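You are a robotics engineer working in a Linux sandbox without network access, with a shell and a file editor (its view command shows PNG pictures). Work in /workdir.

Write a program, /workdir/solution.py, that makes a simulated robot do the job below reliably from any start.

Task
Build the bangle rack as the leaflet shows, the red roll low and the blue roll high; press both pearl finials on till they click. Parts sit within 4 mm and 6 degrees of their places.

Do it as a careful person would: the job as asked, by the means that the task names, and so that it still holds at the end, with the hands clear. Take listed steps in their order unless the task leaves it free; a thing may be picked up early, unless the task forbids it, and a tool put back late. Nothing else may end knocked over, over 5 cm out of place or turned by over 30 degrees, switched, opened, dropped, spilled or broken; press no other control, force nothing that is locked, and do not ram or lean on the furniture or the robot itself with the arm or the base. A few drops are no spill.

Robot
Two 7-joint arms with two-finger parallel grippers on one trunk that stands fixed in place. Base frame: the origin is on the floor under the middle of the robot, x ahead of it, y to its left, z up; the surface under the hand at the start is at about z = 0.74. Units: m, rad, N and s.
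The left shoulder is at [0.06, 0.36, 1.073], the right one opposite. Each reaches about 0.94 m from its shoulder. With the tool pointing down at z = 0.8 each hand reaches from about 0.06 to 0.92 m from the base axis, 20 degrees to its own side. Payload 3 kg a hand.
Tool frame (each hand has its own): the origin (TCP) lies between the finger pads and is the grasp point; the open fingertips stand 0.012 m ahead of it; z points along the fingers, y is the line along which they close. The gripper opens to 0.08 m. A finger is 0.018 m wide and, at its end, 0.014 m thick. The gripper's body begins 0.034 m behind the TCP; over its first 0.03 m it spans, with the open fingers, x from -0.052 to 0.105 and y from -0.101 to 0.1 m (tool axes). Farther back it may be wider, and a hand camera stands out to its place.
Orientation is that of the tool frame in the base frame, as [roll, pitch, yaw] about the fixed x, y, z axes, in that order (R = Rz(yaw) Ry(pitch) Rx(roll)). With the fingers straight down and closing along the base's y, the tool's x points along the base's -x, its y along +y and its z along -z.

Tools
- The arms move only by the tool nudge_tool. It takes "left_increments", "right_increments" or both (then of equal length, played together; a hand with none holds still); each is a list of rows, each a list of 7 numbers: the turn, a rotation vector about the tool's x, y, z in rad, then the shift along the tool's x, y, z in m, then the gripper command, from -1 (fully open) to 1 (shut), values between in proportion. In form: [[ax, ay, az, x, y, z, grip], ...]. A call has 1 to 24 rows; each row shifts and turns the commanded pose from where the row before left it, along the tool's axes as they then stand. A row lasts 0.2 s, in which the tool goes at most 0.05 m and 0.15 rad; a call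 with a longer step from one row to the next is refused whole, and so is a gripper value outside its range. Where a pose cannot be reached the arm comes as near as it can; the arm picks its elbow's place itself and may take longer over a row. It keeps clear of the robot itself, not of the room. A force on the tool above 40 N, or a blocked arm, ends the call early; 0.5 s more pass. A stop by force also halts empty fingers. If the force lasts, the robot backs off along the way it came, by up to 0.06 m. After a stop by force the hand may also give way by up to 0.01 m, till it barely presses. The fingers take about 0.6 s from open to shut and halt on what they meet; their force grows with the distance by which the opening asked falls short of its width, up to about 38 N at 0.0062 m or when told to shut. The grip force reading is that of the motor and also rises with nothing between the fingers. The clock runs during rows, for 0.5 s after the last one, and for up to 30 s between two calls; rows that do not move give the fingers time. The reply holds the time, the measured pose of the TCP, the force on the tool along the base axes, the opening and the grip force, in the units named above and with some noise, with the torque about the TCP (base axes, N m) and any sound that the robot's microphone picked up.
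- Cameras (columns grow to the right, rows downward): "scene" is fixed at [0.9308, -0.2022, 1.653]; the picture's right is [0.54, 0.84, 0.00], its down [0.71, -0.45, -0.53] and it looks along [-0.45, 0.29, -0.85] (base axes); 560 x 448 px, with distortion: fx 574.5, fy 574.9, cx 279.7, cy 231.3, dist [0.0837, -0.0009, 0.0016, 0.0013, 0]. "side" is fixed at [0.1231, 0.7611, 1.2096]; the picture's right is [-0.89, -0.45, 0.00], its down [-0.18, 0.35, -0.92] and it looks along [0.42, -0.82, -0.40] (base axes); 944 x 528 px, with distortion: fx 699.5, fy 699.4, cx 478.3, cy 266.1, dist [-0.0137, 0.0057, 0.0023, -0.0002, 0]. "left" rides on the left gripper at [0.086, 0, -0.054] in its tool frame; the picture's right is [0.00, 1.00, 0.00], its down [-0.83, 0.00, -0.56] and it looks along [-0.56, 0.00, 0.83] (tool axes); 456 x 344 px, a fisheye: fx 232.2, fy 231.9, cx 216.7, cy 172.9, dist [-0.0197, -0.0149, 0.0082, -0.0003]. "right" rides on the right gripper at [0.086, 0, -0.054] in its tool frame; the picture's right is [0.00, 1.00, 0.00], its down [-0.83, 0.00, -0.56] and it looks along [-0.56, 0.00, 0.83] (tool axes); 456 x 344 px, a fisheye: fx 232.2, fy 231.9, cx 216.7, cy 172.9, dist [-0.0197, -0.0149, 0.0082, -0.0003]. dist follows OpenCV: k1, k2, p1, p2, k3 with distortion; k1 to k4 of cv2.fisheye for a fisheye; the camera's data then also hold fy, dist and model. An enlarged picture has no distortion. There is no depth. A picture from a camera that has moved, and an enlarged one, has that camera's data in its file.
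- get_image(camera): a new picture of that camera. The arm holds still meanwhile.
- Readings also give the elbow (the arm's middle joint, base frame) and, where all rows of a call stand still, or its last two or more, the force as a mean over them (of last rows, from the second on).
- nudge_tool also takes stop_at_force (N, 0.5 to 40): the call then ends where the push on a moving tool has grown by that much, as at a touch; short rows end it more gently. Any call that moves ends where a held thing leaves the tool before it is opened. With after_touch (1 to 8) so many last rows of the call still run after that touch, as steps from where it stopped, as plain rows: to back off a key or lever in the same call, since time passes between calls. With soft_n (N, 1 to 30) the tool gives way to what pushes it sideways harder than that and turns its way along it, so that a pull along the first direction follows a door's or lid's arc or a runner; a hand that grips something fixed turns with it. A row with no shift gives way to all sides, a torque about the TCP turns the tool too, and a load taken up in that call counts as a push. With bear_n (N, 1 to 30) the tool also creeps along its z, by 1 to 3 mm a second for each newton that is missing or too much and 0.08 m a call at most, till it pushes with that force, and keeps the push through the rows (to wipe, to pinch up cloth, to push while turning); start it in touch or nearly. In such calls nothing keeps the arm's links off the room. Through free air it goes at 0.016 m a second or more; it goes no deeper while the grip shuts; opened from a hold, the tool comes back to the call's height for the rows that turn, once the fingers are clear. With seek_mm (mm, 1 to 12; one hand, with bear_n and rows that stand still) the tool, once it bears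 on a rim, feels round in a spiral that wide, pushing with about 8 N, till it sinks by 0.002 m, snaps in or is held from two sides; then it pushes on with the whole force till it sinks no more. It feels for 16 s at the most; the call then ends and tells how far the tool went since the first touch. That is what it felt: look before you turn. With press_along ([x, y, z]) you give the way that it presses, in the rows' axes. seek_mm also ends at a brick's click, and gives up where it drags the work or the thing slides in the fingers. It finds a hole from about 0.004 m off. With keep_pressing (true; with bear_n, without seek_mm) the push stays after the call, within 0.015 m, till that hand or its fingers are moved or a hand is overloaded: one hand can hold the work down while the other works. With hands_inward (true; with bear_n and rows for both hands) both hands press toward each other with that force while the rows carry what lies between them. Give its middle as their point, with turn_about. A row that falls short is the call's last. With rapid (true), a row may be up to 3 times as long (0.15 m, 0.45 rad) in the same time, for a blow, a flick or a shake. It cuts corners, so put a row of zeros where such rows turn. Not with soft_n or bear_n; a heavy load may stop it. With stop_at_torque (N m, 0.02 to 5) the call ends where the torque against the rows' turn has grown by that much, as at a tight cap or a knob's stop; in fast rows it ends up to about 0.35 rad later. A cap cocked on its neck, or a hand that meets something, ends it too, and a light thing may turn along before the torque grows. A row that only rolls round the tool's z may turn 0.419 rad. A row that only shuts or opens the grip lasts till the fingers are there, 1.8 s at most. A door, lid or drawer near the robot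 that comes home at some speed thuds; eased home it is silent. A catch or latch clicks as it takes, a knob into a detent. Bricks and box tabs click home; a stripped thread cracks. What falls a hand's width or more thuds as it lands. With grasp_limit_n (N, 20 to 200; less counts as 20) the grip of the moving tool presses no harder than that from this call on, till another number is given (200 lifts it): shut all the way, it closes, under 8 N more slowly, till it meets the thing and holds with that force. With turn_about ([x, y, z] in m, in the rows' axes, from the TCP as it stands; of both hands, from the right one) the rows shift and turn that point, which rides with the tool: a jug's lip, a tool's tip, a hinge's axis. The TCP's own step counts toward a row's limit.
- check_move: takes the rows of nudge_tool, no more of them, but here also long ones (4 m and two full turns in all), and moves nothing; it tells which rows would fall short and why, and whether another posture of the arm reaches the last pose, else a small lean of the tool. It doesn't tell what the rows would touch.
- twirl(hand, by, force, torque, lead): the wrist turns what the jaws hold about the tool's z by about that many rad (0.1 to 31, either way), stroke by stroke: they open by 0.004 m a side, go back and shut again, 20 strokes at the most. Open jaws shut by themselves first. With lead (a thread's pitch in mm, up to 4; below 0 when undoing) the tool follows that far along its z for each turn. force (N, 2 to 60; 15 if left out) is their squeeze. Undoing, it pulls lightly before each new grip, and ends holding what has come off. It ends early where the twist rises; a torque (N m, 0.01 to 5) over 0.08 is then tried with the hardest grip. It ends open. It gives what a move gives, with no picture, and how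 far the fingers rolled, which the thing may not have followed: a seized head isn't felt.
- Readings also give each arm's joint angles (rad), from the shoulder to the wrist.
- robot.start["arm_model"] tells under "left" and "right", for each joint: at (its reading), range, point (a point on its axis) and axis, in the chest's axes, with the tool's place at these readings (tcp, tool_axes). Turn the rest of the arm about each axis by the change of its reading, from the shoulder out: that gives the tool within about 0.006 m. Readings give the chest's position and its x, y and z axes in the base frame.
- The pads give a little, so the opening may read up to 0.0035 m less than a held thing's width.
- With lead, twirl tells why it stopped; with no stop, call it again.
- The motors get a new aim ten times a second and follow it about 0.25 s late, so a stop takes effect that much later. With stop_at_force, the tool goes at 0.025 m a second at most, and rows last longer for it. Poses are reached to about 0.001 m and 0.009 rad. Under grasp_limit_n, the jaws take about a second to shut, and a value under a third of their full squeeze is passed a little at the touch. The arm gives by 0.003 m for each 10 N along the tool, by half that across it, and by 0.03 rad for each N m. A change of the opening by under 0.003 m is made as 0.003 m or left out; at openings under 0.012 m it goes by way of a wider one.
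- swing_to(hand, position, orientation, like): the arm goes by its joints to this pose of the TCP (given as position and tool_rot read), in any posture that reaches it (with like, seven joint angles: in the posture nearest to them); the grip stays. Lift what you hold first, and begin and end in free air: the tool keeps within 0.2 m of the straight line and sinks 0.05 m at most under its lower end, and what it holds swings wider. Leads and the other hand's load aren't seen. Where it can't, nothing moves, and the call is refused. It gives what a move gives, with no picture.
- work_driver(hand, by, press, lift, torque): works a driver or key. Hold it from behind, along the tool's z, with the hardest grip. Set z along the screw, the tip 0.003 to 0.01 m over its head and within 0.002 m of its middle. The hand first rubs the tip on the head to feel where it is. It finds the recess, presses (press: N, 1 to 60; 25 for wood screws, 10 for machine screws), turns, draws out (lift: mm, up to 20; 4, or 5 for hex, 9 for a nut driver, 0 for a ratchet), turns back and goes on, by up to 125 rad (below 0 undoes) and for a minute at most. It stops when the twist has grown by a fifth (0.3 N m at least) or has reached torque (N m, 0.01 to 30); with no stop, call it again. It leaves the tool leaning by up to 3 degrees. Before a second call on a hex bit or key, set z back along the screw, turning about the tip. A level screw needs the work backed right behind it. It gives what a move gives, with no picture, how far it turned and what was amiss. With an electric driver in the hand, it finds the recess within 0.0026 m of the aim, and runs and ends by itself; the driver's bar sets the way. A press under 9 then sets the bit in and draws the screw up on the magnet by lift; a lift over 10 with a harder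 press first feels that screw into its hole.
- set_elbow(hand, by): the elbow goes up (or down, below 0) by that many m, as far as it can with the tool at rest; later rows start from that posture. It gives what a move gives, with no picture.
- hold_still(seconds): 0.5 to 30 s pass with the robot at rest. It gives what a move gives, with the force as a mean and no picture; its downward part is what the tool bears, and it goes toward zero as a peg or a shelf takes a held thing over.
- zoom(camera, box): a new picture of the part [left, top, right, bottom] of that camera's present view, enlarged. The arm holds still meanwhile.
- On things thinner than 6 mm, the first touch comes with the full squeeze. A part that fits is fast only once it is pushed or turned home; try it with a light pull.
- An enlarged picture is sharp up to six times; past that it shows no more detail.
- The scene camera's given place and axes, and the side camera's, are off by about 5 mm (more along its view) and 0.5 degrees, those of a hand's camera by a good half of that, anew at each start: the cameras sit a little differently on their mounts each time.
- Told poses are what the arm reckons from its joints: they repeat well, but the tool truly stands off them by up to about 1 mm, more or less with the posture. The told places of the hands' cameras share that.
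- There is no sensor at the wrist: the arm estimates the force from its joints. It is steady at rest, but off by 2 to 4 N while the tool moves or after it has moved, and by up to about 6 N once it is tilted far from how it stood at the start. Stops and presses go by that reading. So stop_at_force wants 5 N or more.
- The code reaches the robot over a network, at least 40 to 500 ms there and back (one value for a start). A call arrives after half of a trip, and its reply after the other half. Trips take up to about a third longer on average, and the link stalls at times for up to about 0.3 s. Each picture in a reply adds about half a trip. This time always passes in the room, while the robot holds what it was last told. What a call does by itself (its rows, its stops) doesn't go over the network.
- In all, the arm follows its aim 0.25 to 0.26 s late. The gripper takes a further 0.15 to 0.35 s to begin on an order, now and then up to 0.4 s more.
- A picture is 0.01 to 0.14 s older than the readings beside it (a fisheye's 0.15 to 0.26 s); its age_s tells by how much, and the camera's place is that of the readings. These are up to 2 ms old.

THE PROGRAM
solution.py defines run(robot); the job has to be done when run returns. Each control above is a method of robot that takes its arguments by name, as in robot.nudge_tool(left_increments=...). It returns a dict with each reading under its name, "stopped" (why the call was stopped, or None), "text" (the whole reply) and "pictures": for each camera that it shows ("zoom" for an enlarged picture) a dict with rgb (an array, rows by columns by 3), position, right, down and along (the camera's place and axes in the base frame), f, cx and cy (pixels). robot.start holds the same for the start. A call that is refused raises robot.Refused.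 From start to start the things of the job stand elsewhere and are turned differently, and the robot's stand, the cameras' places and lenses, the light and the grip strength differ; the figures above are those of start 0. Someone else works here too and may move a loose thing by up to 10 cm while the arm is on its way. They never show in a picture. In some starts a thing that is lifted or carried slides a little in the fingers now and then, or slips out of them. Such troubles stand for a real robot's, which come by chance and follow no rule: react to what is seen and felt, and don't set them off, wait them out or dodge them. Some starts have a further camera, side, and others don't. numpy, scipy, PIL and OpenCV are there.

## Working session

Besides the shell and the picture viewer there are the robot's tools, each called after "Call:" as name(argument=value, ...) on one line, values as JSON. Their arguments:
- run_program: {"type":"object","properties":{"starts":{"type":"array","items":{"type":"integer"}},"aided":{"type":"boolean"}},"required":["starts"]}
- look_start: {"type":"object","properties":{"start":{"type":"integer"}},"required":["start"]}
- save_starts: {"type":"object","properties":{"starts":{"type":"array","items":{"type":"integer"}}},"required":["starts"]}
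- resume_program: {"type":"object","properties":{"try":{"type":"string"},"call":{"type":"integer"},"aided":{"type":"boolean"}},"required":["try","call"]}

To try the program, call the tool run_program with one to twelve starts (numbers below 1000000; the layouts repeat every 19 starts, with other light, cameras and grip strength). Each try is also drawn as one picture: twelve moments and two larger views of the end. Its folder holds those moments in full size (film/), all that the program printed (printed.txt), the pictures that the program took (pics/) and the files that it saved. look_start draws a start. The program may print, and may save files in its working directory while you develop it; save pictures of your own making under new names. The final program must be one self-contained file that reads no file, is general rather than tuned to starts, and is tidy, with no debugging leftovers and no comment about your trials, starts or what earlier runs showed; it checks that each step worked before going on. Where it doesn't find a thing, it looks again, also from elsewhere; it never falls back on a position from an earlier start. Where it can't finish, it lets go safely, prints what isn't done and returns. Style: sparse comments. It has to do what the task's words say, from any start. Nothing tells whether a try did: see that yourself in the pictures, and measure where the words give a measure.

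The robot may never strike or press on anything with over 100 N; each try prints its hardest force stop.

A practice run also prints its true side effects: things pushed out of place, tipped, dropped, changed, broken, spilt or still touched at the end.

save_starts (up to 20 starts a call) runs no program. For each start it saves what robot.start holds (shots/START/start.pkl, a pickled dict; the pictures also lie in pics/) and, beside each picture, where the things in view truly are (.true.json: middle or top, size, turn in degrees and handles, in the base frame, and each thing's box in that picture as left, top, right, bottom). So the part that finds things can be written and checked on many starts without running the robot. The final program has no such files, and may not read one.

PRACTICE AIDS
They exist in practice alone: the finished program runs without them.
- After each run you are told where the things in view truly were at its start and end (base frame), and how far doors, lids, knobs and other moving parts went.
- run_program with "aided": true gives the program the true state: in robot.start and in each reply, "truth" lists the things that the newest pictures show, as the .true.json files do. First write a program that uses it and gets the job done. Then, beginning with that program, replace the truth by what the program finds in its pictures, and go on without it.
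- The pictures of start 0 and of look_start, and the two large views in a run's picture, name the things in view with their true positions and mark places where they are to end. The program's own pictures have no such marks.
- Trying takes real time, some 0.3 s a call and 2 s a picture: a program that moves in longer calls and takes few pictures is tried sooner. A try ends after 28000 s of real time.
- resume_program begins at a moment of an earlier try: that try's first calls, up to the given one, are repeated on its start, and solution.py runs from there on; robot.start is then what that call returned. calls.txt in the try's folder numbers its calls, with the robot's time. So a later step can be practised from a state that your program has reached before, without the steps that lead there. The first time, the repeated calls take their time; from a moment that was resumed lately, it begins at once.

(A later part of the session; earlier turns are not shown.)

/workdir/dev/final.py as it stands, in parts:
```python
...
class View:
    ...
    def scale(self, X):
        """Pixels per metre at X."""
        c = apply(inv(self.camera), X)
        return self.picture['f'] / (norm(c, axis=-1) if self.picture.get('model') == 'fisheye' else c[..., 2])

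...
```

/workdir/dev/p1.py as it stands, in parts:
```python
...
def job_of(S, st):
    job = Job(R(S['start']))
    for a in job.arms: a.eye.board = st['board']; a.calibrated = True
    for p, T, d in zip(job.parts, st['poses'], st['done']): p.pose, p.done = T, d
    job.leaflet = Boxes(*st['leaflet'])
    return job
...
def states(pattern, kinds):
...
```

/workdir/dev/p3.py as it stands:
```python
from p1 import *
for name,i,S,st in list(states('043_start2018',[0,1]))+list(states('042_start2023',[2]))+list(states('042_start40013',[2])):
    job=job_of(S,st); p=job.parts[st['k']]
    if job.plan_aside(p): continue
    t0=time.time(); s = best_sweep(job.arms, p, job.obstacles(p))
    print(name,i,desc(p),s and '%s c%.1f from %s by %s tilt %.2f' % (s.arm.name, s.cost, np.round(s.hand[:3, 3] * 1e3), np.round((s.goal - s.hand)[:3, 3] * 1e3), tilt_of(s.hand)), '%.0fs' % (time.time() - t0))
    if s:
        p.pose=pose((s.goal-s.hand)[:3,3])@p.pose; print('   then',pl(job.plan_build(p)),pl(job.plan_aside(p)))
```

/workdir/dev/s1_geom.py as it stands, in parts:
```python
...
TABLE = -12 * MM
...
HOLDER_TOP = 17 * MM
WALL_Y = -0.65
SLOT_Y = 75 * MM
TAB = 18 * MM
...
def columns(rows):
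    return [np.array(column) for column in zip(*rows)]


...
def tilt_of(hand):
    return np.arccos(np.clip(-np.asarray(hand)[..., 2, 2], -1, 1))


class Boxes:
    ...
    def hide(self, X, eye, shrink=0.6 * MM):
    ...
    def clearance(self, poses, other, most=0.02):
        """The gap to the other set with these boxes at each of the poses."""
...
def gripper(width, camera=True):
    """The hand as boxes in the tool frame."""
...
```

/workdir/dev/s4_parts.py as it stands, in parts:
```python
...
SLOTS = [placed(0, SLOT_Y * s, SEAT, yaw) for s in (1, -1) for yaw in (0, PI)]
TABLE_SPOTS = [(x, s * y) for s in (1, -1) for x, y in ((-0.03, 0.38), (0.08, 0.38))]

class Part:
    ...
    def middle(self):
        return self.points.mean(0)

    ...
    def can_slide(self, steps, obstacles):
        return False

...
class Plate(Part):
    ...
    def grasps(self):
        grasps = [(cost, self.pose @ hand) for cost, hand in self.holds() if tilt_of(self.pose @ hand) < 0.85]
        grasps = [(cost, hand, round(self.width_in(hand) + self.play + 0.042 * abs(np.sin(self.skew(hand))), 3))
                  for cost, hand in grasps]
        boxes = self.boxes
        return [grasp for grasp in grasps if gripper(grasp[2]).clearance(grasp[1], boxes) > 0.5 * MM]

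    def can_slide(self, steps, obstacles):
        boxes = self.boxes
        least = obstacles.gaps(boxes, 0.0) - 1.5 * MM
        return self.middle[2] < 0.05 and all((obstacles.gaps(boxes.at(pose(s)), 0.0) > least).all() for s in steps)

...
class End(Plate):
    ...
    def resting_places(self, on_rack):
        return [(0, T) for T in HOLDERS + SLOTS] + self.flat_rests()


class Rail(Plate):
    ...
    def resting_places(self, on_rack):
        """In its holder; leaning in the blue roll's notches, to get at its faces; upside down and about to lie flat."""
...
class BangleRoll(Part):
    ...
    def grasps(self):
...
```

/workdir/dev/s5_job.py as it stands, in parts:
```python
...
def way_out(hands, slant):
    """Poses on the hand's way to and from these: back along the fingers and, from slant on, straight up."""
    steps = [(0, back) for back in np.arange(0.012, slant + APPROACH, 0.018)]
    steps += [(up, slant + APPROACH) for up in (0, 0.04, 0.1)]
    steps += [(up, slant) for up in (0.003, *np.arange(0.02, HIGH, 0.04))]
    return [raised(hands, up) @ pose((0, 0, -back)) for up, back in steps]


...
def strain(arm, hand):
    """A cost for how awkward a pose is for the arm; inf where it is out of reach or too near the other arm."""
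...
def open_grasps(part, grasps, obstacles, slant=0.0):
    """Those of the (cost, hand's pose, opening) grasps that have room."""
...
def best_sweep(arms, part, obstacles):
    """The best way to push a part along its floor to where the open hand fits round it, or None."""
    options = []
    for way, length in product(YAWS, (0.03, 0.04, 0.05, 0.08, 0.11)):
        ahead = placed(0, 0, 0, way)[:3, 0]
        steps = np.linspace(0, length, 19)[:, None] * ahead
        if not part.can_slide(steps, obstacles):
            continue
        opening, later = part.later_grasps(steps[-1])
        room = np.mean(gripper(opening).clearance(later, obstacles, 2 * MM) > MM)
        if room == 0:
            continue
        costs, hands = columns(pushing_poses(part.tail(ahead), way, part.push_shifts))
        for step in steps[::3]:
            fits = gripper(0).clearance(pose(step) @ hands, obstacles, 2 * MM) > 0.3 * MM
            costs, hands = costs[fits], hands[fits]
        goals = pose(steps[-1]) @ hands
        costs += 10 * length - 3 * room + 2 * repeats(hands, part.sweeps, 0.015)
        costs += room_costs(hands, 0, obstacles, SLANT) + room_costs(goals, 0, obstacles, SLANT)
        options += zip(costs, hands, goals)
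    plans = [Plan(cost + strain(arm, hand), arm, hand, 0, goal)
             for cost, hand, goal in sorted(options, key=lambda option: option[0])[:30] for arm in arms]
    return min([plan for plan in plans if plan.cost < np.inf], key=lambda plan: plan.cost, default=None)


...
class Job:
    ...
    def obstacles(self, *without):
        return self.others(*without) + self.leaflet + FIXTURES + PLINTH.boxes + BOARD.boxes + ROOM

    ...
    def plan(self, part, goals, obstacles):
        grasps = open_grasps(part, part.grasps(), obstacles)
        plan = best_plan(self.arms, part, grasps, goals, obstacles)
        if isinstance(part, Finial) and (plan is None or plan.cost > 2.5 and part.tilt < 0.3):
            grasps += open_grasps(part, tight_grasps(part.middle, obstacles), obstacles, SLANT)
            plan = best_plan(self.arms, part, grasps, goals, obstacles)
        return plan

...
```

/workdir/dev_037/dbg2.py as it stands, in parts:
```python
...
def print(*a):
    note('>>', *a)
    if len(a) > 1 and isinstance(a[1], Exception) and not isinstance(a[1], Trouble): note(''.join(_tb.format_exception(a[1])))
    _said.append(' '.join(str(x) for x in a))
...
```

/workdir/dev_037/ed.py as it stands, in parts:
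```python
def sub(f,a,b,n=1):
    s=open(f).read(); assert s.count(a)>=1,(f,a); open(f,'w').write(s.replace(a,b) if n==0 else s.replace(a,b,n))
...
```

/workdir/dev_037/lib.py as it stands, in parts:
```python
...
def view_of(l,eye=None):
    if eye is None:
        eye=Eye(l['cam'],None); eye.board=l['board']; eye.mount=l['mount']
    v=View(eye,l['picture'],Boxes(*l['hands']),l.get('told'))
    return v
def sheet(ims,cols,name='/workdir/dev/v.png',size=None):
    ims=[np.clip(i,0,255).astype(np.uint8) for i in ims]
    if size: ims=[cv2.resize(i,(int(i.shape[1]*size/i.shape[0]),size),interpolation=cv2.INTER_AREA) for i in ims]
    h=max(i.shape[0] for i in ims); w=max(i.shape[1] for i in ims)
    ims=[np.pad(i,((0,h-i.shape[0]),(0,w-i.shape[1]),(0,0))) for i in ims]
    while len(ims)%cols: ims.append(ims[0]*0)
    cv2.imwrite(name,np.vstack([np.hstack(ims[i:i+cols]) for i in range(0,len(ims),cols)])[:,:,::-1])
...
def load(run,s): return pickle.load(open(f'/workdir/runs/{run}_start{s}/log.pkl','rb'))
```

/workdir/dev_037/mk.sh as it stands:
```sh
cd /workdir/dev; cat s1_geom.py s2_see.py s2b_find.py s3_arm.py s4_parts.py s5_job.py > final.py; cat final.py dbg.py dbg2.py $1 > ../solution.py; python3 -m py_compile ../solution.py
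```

View /workdir/dev/v.png

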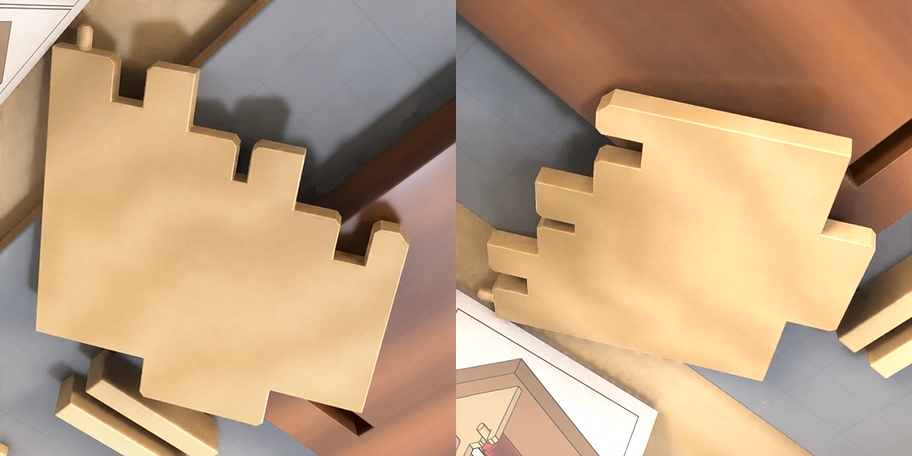

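```bash
cd /workdir/dev; python3 - <<'EOF'
from p1 import *
for name,i,S,st in list(states('043_start2018',[0,1]))[1:2]:
    job=job_of(S,st); p=job.parts[st['k']]
    obs=job.obstacles(p)
    g=p.grasps(); og=open_grasps(p,g,obs); print(len(g),len(og))
    costs,hands,ops=columns(g)
    for h,o in zip(hands,ops):
        W=way_out(h,0.0); c=gripper(o).clearance(np.array(W),obs,0.005)
        print(np.round(h[:3,3]*1e3),'t%.2f'%tilt_of(h),np.round(c.min()*1e3,1),c.argmin(),round(float(gripper(0.05).clearance(h,obs,0.005))*1e3,1),[round(strain(a,h),1) for a in job.arms])
    R=job.resting_places(p); print(len(R),[(np.round(T[:3,3]*1e3),round(c,1)) for c,T in R][:12])
    print([(q.name,np.round(q.middle*1e3)) for q in job.parts])
EOF
```

```text
36 16
[158.  32.  11.] t0.26 -44.8 4 -46.5 [0.0, np.float64(0.5)]
[157.  32.   8.] t0.26 -45.6 4 -47.3 [0.0, np.float64(0.5)]
[156.  32.   4.] t0.26 -46.8 4 -48.6 [0.0, np.float64(0.5)]
[157.  32.   9.] t0.30 -54.3 4 -56.1 [0.0, np.float64(0.5)]
[156.  32.   6.] t0.30 -55.2 4 -56.9 [0.0, np.float64(0.5)]
[155.  32.   2.] t0.30 -56.4 4 -58.2 [0.0, np.float64(0.5)]
[158.  32.  10.] t0.50 -60.7 4 -62.5 [0.0, np.float64(0.5)]
[157.  32.   8.] t0.50 -61.6 4 -63.3 [0.0, np.float64(0.5)]
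[156.  32.   4.] t0.50 -62.8 4 -64.5 [0.0, np.float64(0.5)]
[158.  32.  11.] t0.72 -68.2 0 -68.2 [0.0, np.float64(0.5)]
[156.  32.   4.] t0.54 -64.2 0 -65.8 [np.float64(0.7), np.float64(0.1)]
[157.  32.   9.] t0.30 -54.3 4 -56.1 [inf, np.float64(0.1)]
[156.  32.   6.] t0.30 -55.2 4 -56.9 [inf, np.float64(0.1)]
[155.  32.   2.] t0.30 -56.4 4 -58.2 [inf, np.float64(0.1)]
[158.  32.  10.] t0.25 -46.3 4 -48.1 [inf, np.float64(0.1)]
[157.  32.   8.] t0.25 -47.2 4 -48.9 [inf, np.float64(0.1)]
[156.  32.   4.] t0.25 -48.4 4 -50.2 [inf, np.float64(0.1)]
[158.  32.  11.] t0.39 -38.6 4 -40.4 [inf, np.float64(0.2)]
[157.  32.   9.] t0.39 -39.5 4 -41.2 [inf, np.float64(0.2)]
[156.  32.   5.] t0.39 -40.7 4 -42.4 [inf, np.float64(0.2)]
[54. 98. 41.] t0.30 5.0 0 5.0 [0.0, np.float64(1.1)]
[53. 98. 38.] t0.30 3.6 4 4.7 [0.0, np.float64(1.1)]
[52. 98. 34.] t0.30 2.1 4 4.7 [0.0, np.float64(1.1)]
[55. 98. 43.] t0.50 5.0 0 5.0 [0.0, np.float64(1.1)]
[54. 98. 40.] t0.50 5.0 0 5.0 [0.0, np.float64(1.1)]
[53. 98. 36.] t0.50 3.8 4 3.0 [0.0, np.float64(1.1)]
[55. 98. 43.] t0.72 5.0 0 5.0 [0.0, np.float64(1.1)]
[54. 98. 41.] t0.72 5.0 0 5.0 [0.0, np.float64(1.1)]
[53. 98. 37.] t0.72 5.0 0 5.0 [0.0, np.float64(1.1)]
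[55. 98. 43.] t0.54 5.0 0 5.0 [inf, np.float64(0.6)]
[54. 98. 40.] t0.54 5.0 0 5.0 [inf, np.float64(0.6)]
[53. 98. 36.] t0.54 4.4 4 3.7 [inf, np.float64(0.6)]
[54. 98. 41.] t0.30 5.0 0 5.0 [inf, np.float64(0.6)]
[53. 98. 38.] t0.30 3.6 4 4.7 [inf, np.float64(0.6)]
[52. 98. 34.] t0.30 2.1 4 4.7 [inf, np.float64(0.6)]
[55. 98. 44.] t0.56 5.0 0 5.0 [inf, inf]
6 [(array([ 40., 150.,   0.]), np.float64(0.0)), (array([ 40., 150.,   0.]), np.float64(0.0)), (array([ 0., 75.,  4.]), np.float64(0.5)), (array([ 0., 75.,  4.]), np.float64(0.7)), (array([  0., -75.,   4.]), np.float64(0.7)), (array([  0., -75.,   4.]), np.float64(0.7))]
[('left end', array([94., 55., 19.])), ('right end', array([  31., -151.,   68.])), ('tie rail', array([-110.,   -0.,   14.])), ('red roll', array([ 96., 401.,   2.])), ('blue roll', array([  36., -289.,   13.])), ('finial', array([-113.,  219.,    8.])), ('finial', array([ -94., -122.,    8.]))]
```

```bash
cd /workdir/dev; python3 - <<'EOF'
from lib import *
ims=[]
for run,s in (('043',2018),('043',2002),('043',2005),('042',2021),('042',2023),('042',40013)):
    log=load(run,s)
    xs,ys=np.arange(-0.45,0.4,0.003),np.arange(-0.75,0.75,0.003)
    tot=0;cnt=0
    for l in log[:18]:
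        if l['cam']=='scene' or l['picture'].get('model')!='fisheye' : continue
        if l['n']<25: continue
        v=view_of(l); im,there=v.plan(xs,ys,TABLE)
        X=np.stack(np.broadcast_arrays(xs[:,None],ys[None],TABLE),-1)
        w=there*v.scale(X)**6*~v.hands.hide(X.reshape(-1,3),v.place,-0.002).reshape(there.shape)
        tot=tot+im*w[...,None];cnt=cnt+w
    im=(tot/(cnt[...,None]+1e-9)).astype(np.uint8).copy()
    for x in (-0.3,-0.2): im[int((x+0.45)/0.003),::3]=(255,0,0)
    for y in (-0.6,-0.5,0.5,0.6): im[::3,int((y+0.75)/0.003)]=(255,0,0)
    ims.append(im[::-1,::-1])
sheet(ims,2)
EOF
```

```text
(no output)
```

View /workdir/dev/v.png

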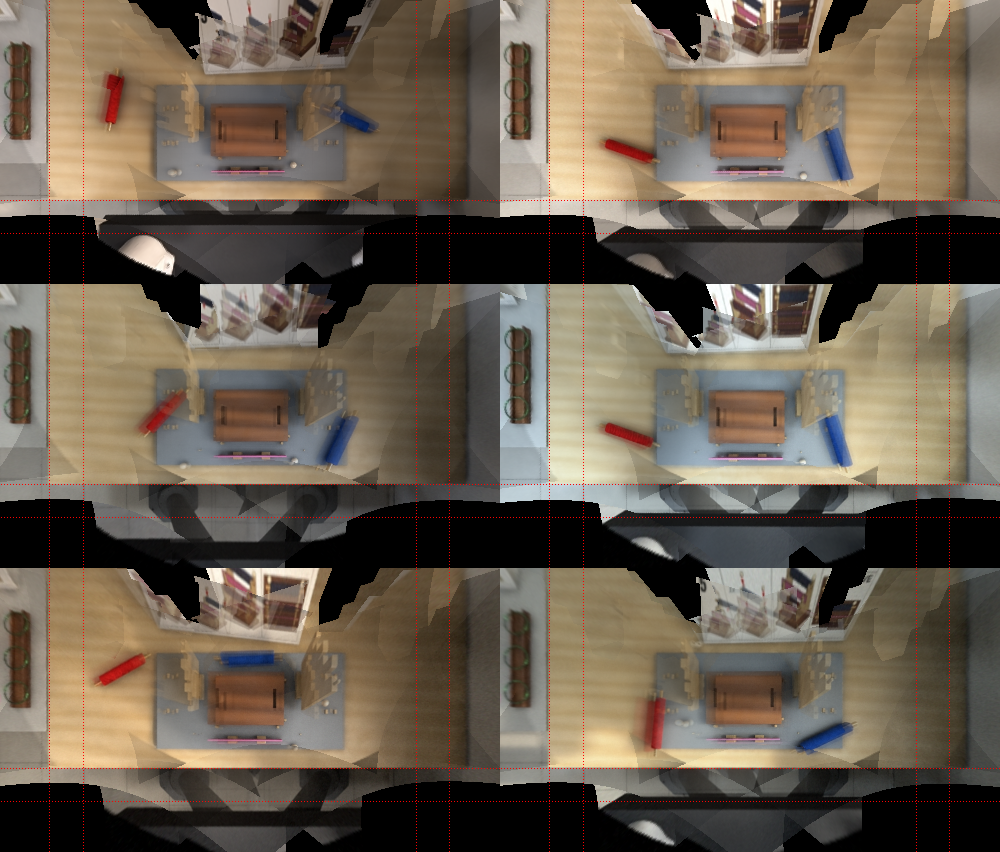

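```bash
cd /workdir/dev; cat > e12.py <<'EOF'
from ed import *
sub('s4_parts.py','for x, y in ((-0.03, 0.38), (0.08, 0.38))]','for x, y in ((-0.03, 0.38), (0.08, 0.38), (-0.06, 0.47), (0.12, 0.47))]')
sub('s1_geom.py','WALL_Y = -0.65\n','TABLE_FRONT, WALL_Y = -0.2, -0.65\n')
sub('s5_job.py','''        if not part.can_slide(steps, obstacles):
''','''        to_brink = ahead[0] < -0.01 and part.middle[0] + steps[-1, 0] < TABLE_FRONT + 0.02
        if to_brink or not part.can_slide(steps, obstacles):
''')
EOF
python3 e12.py; python3 p3.py; awk 'length>120' s*.py | head; printf 'UPTO, KINDS, NDROP, SEED = 3, [2], 5, 1\n' > extra.py; cat only.py stress.py >> extra.py; sh mk.sh extra.py
```

```text
042_start2023 5 c [-148.   -7.   -1.] tilt 113 long-slope 2 right c-1.0 from [-120.   -7.   14.] by [-30.   0.   0.] tilt 0.00 3s
   then None right c12.8 tilt 0.45 w44 to [  87. -368.  -10.] t90
042_start40013 5 c [-83.  -1.  10.] tilt 122 long-slope 0 right c2.8 from [ -94. -114.   17.] by [ 0. 40.  0.] tilt 0.44 1s
   then None None
    print('---',s,list(d['pictures']),d['left_position'],d['right_position'],d['chest position'], d['pictures']['scene']['position'],d['pictures']['scene']['rgb'].shape,d['pictures']['scene']['f'], d['pictures']['left']['rgb'].shape, d['pictures']['left']['f'], d['pictures']['left'].get('model'))
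    print(tag, 't', r['t'], 'w', r['right_width'], 'F', r['right_gripper_force'], r['stopped'], [l for l in r['text'].split('\n') if l.startswith('heard')])
        m, n = np.nonzero(norm(np.maximum(np.abs(t) - other.halves[:, None], 0), axis=2) < norm(self.halves, axis=1) + most)
        inner, mid, outer = [at(ways[:, None] * depth + ring * r).mean(2) for depth, r in ((6.3, 1), (6.3, 2.2), (7, 4.8))]
        turned = R[:, None] @ Rotation.from_rotvec(0.35 * steps[..., 3:].reshape(-1, 3)).as_matrix().reshape(-1, 40, 3, 3)
    return [frame(axes.T, place - axes @ middle) for axes, place, s in zip(R, p, score) if s > max(0.03, 0.7 * score[0])]
            if norm(miss) < 0.5 * MM and (q > self.low).all() and (q < self.high).all() and q[3] > 0.65 and abs(q[4]) < 1.6:
        fit = Fit(terms, [.01, .01, height_doubt, .0007, .0007, .03] + [.004] * 3 + [.007] * 3, reaches_from(reach), now)
            fits += [self.fit(prepared, T @ twin, self.loose_sigma, 4 * MM, blockers) for T in found for twin in self.twins]
            holds.append((cost + 2, frame([np.cross(across, up), across, up], middle) @ hand_pose((0, 0, height), 0, (0, lean))))
```

Call:
run_program(starts=[40013,2009,2021,2023,2016,2008], aided=true)

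```text
start 40013: the program ran to its end; ended at 591 s after 397 calls; force stops 0; side effects: none; picture: runs/044_start40013/film.png
truly, at the start (base frame, m): rack end middle [0.533, 0.19, 0.822], turned -90.0 degrees; rack end middle [0.523, -0.11, 0.822], turned 90.0 degrees; tie rail middle [0.378, 0.04, 0.766], turned -90.0 degrees; bangle roll middle [0.421, 0.317, 0.767], turned -5.0 degrees; bangle roll middle [0.382, -0.181, 0.767], turned 115.0 degrees; pearl finial middle [0.653, 0.193, 0.748], turned 116.0 degrees; pearl finial middle [0.424, 0.226, 0.76], turned 80.0 degrees; bangle rack leaflet middle [0.759, -0.032, 0.873], turned -89.0 degrees; rack plinth middle [0.488, 0.04, 0.763], turned -90.0 degrees; grey work board middle [0.488, 0.04, 0.755], turned -90.0 degrees
truly, at the end (base frame, m): rack end middle [0.493, 0.115, 0.826], turned -90.0 degrees; rack end middle [0.493, -0.035, 0.826], turned -90.0 degrees; tie rail middle [0.488, 0.04, 0.855], turned -90.0 degrees; bangle roll middle [0.421, 0.317, 0.767], turned -5.0 degrees; bangle roll middle [0.382, -0.181, 0.767], turned 115.0 degrees; pearl finial middle [0.653, 0.193, 0.748], turned 116.0 degrees; pearl finial middle [0.424, 0.226, 0.76], turned 80.0 degrees
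drops {2: 5};  red roll, blue roll, finial, finial

start 2009: the program ran to its end; ended at 725 s after 387 calls; force stops 0; side effects: none; picture: runs/044_start2009/film.png
truly, at the start (base frame, m): rack end middle [0.583, 0.09, 0.822], turned -90.0 degrees; rack end middle [0.573, -0.21, 0.822], turned 90.0 degrees; tie rail middle [0.428, -0.06, 0.766], turned -90.0 degrees; bangle roll middle [0.436, 0.142, 0.767], turned -177.0 degrees; bangle roll middle [0.528, -0.354, 0.765], turned 82.0 degrees; pearl finial middle [0.403, 0.004, 0.76], turned 177.0 degrees; pearl finial middle [0.422, -0.18, 0.76], turned -72.0 degrees; rack plinth middle [0.538, -0.06, 0.763], turned -90.0 degrees; grey work board middle [0.538, -0.06, 0.755], turned -90.0 degrees; bangle rack leaflet middle [0.855, -0.056, 0.873], turned -106.0 degrees
truly, at the end (base frame, m): rack end middle [0.543, 0.015, 0.826], turned -90.0 degrees; rack end middle [0.543, -0.135, 0.826], turned -90.0 degrees; tie rail middle [0.538, -0.059, 0.855], turned -90.0 degrees; bangle roll middle [0.436, 0.139, 0.767], turned -177.0 degrees; bangle roll middle [0.537, -0.356, 0.764], turned 82.0 degrees; pearl finial middle [0.403, 0.004, 0.76], turned 177.0 degrees; pearl finial middle [0.422, -0.18, 0.76], turned -72.0 degrees
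drops {2: 5};  red roll, blue roll, finial, finial

start 2021: the program ran to its end; ended at 625 s after 397 calls; force stops 0; side effects: none; picture: runs/044_start2021/film.png
truly, at the start (base frame, m): rack end middle [0.533, 0.19, 0.822], turned -90.0 degrees; rack end middle [0.523, -0.11, 0.822], turned 90.0 degrees; tie rail middle [0.378, 0.04, 0.766], turned -90.0 degrees; bangle roll middle [0.433, 0.398, 0.756], turned -109.0 degrees; bangle roll middle [0.424, -0.206, 0.77], turned -161.0 degrees; pearl finial middle [0.364, -0.113, 0.76], turned 97.0 degrees; pearl finial middle [0.612, -0.136, 0.76], turned -108.0 degrees; rack plinth middle [0.488, 0.04, 0.763], turned -90.0 degrees; grey work board middle [0.488, 0.04, 0.755], turned -90.0 degrees; bangle rack leaflet middle [0.781, 0.081, 0.873], turned -88.0 degrees
truly, at the end (base frame, m): rack end middle [0.493, 0.115, 0.826], turned -90.0 degrees; rack end middle [0.493, -0.035, 0.826], turned -90.0 degrees; tie rail middle [0.488, 0.04, 0.855], turned -90.0 degrees; bangle roll middle [0.434, 0.398, 0.756], turned -109.0 degrees; bangle roll middle [0.424, -0.206, 0.77], turned -161.0 degrees; pearl finial middle [0.364, -0.113, 0.76], turned 97.0 degrees; pearl finial middle [0.612, -0.136, 0.76], turned -108.0 degrees
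drops {2: 5};  red roll, blue roll, finial, finial

start 2023: the program ran to its end; ended at 792 s after 475 calls; force stops 0; side effects: none; picture: runs/044_start2023/film.png
truly, at the start (base frame, m): rack end middle [0.583, 0.19, 0.822], turned -90.0 degrees; rack end middle [0.573, -0.11, 0.822], turned 90.0 degrees; tie rail middle [0.428, 0.04, 0.766], turned -90.0 degrees; bangle roll middle [0.626, 0.418, 0.755], turned -61.0 degrees; bangle roll middle [0.649, 0.036, 0.767], turned -88.0 degrees; pearl finial middle [0.407, -0.092, 0.76], turned -138.0 degrees; pearl finial middle [0.531, -0.177, 0.76], turned 15.0 degrees; rack plinth middle [0.538, 0.04, 0.763], turned -90.0 degrees; grey work board middle [0.538, 0.04, 0.755], turned -90.0 degrees
truly, at the end (base frame, m): rack end middle [0.543, 0.115, 0.826], turned -90.0 degrees; rack end middle [0.543, -0.034, 0.826], turned -90.0 degrees; tie rail middle [0.384, 0.04, 0.742], turned -90.0 degrees; bangle roll middle [0.626, 0.418, 0.755], turned -61.0 degrees; bangle roll middle [0.649, 0.036, 0.767], turned -88.0 degrees; pearl finial middle [0.407, -0.092, 0.76], turned -138.0 degrees; pearl finial middle [0.531, -0.177, 0.76], turned 15.0 degrees
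drops {2: 1}; there is no room to take the tie rail | there is no room to take the tie rail | there is no room to take the tie rail | there is no room to take the tie rail | there is no room to take the tie rail | gave up after 6 tries |  tie rail, red roll, blue roll, finial, f

start 2016: the program ran to its end; ended at 594 s after 387 calls; force stops 0; side effects: none; picture: runs/044_start2016/film.png
truly, at the start (base frame, m): rack end middle [0.533, 0.14, 0.822], turned -90.0 degrees; rack end middle [0.523, -0.16, 0.822], turned 90.0 degrees; tie rail middle [0.378, -0.01, 0.766], turned -90.0 degrees; bangle roll middle [0.553, 0.396, 0.755], turned -16.0 degrees; bangle roll middle [0.377, -0.235, 0.767], turned 56.0 degrees; pearl finial middle [0.323, 0.052, 0.748], turned -142.0 degrees; pearl finial middle [0.513, -0.304, 0.748], turned 60.0 degrees; rack plinth middle [0.488, -0.01, 0.763], turned -90.0 degrees; grey work board middle [0.488, -0.01, 0.755], turned -90.0 degrees; bangle rack leaflet middle [0.801, -0.043, 0.873], turned -97.0 degrees
truly, at the end (base frame, m): rack end middle [0.493, 0.065, 0.826], turned -90.0 degrees; rack end middle [0.493, -0.085, 0.826], turned -90.0 degrees; tie rail middle [0.489, -0.01, 0.855], turned -90.0 degrees; bangle roll middle [0.553, 0.396, 0.755], turned -16.0 degrees; bangle roll middle [0.377, -0.235, 0.767], turned 56.0 degrees; pearl finial middle [0.323, 0.052, 0.748], turned -142.0 degrees; pearl finial middle [0.513, -0.304, 0.748], turned 60.0 degrees
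drops {2: 5};  red roll, blue roll, finial, finial

start 2008: the program ran to its end; ended at 924 s after 625 calls; force stops 0; side effects: none; picture: runs/044_start2008/film.png
truly, at the start (base frame, m): rack end middle [0.633, 0.09, 0.822], turned -90.0 degrees; rack end middle [0.623, -0.21, 0.822], turned 90.0 degrees; tie rail middle [0.478, -0.06, 0.766], turned -90.0 degrees; bangle roll middle [0.573, 0.136, 0.767], turned 167.0 degrees; bangle roll middle [0.532, -0.26, 0.767], turned -169.0 degrees; pearl finial middle [0.706, -0.032, 0.76], turned 39.0 degrees; pearl finial middle [0.655, -0.337, 0.76], turned 154.0 degrees; rack plinth middle [0.588, -0.06, 0.763], turned -90.0 degrees; grey work board middle [0.588, -0.06, 0.755], turned -90.0 degrees
truly, at the end (base frame, m): rack end middle [0.593, 0.015, 0.826], turned -90.0 degrees; rack end middle [0.593, -0.135, 0.826], turned -90.0 degrees; tie rail middle [0.588, -0.059, 0.855], turned 90.0 degrees; bangle roll middle [0.573, 0.136, 0.767], turned 167.0 degrees; bangle roll middle [0.532, -0.26, 0.767], turned -169.0 degrees; pearl finial middle [0.706, -0.032, 0.76], turned 39.0 degrees; pearl finial middle [0.655, -0.337, 0.76], turned 154.0 degrees
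drops {2: 3}; the right hand does not reach its aim |  red roll, blue roll, finial, finial
```

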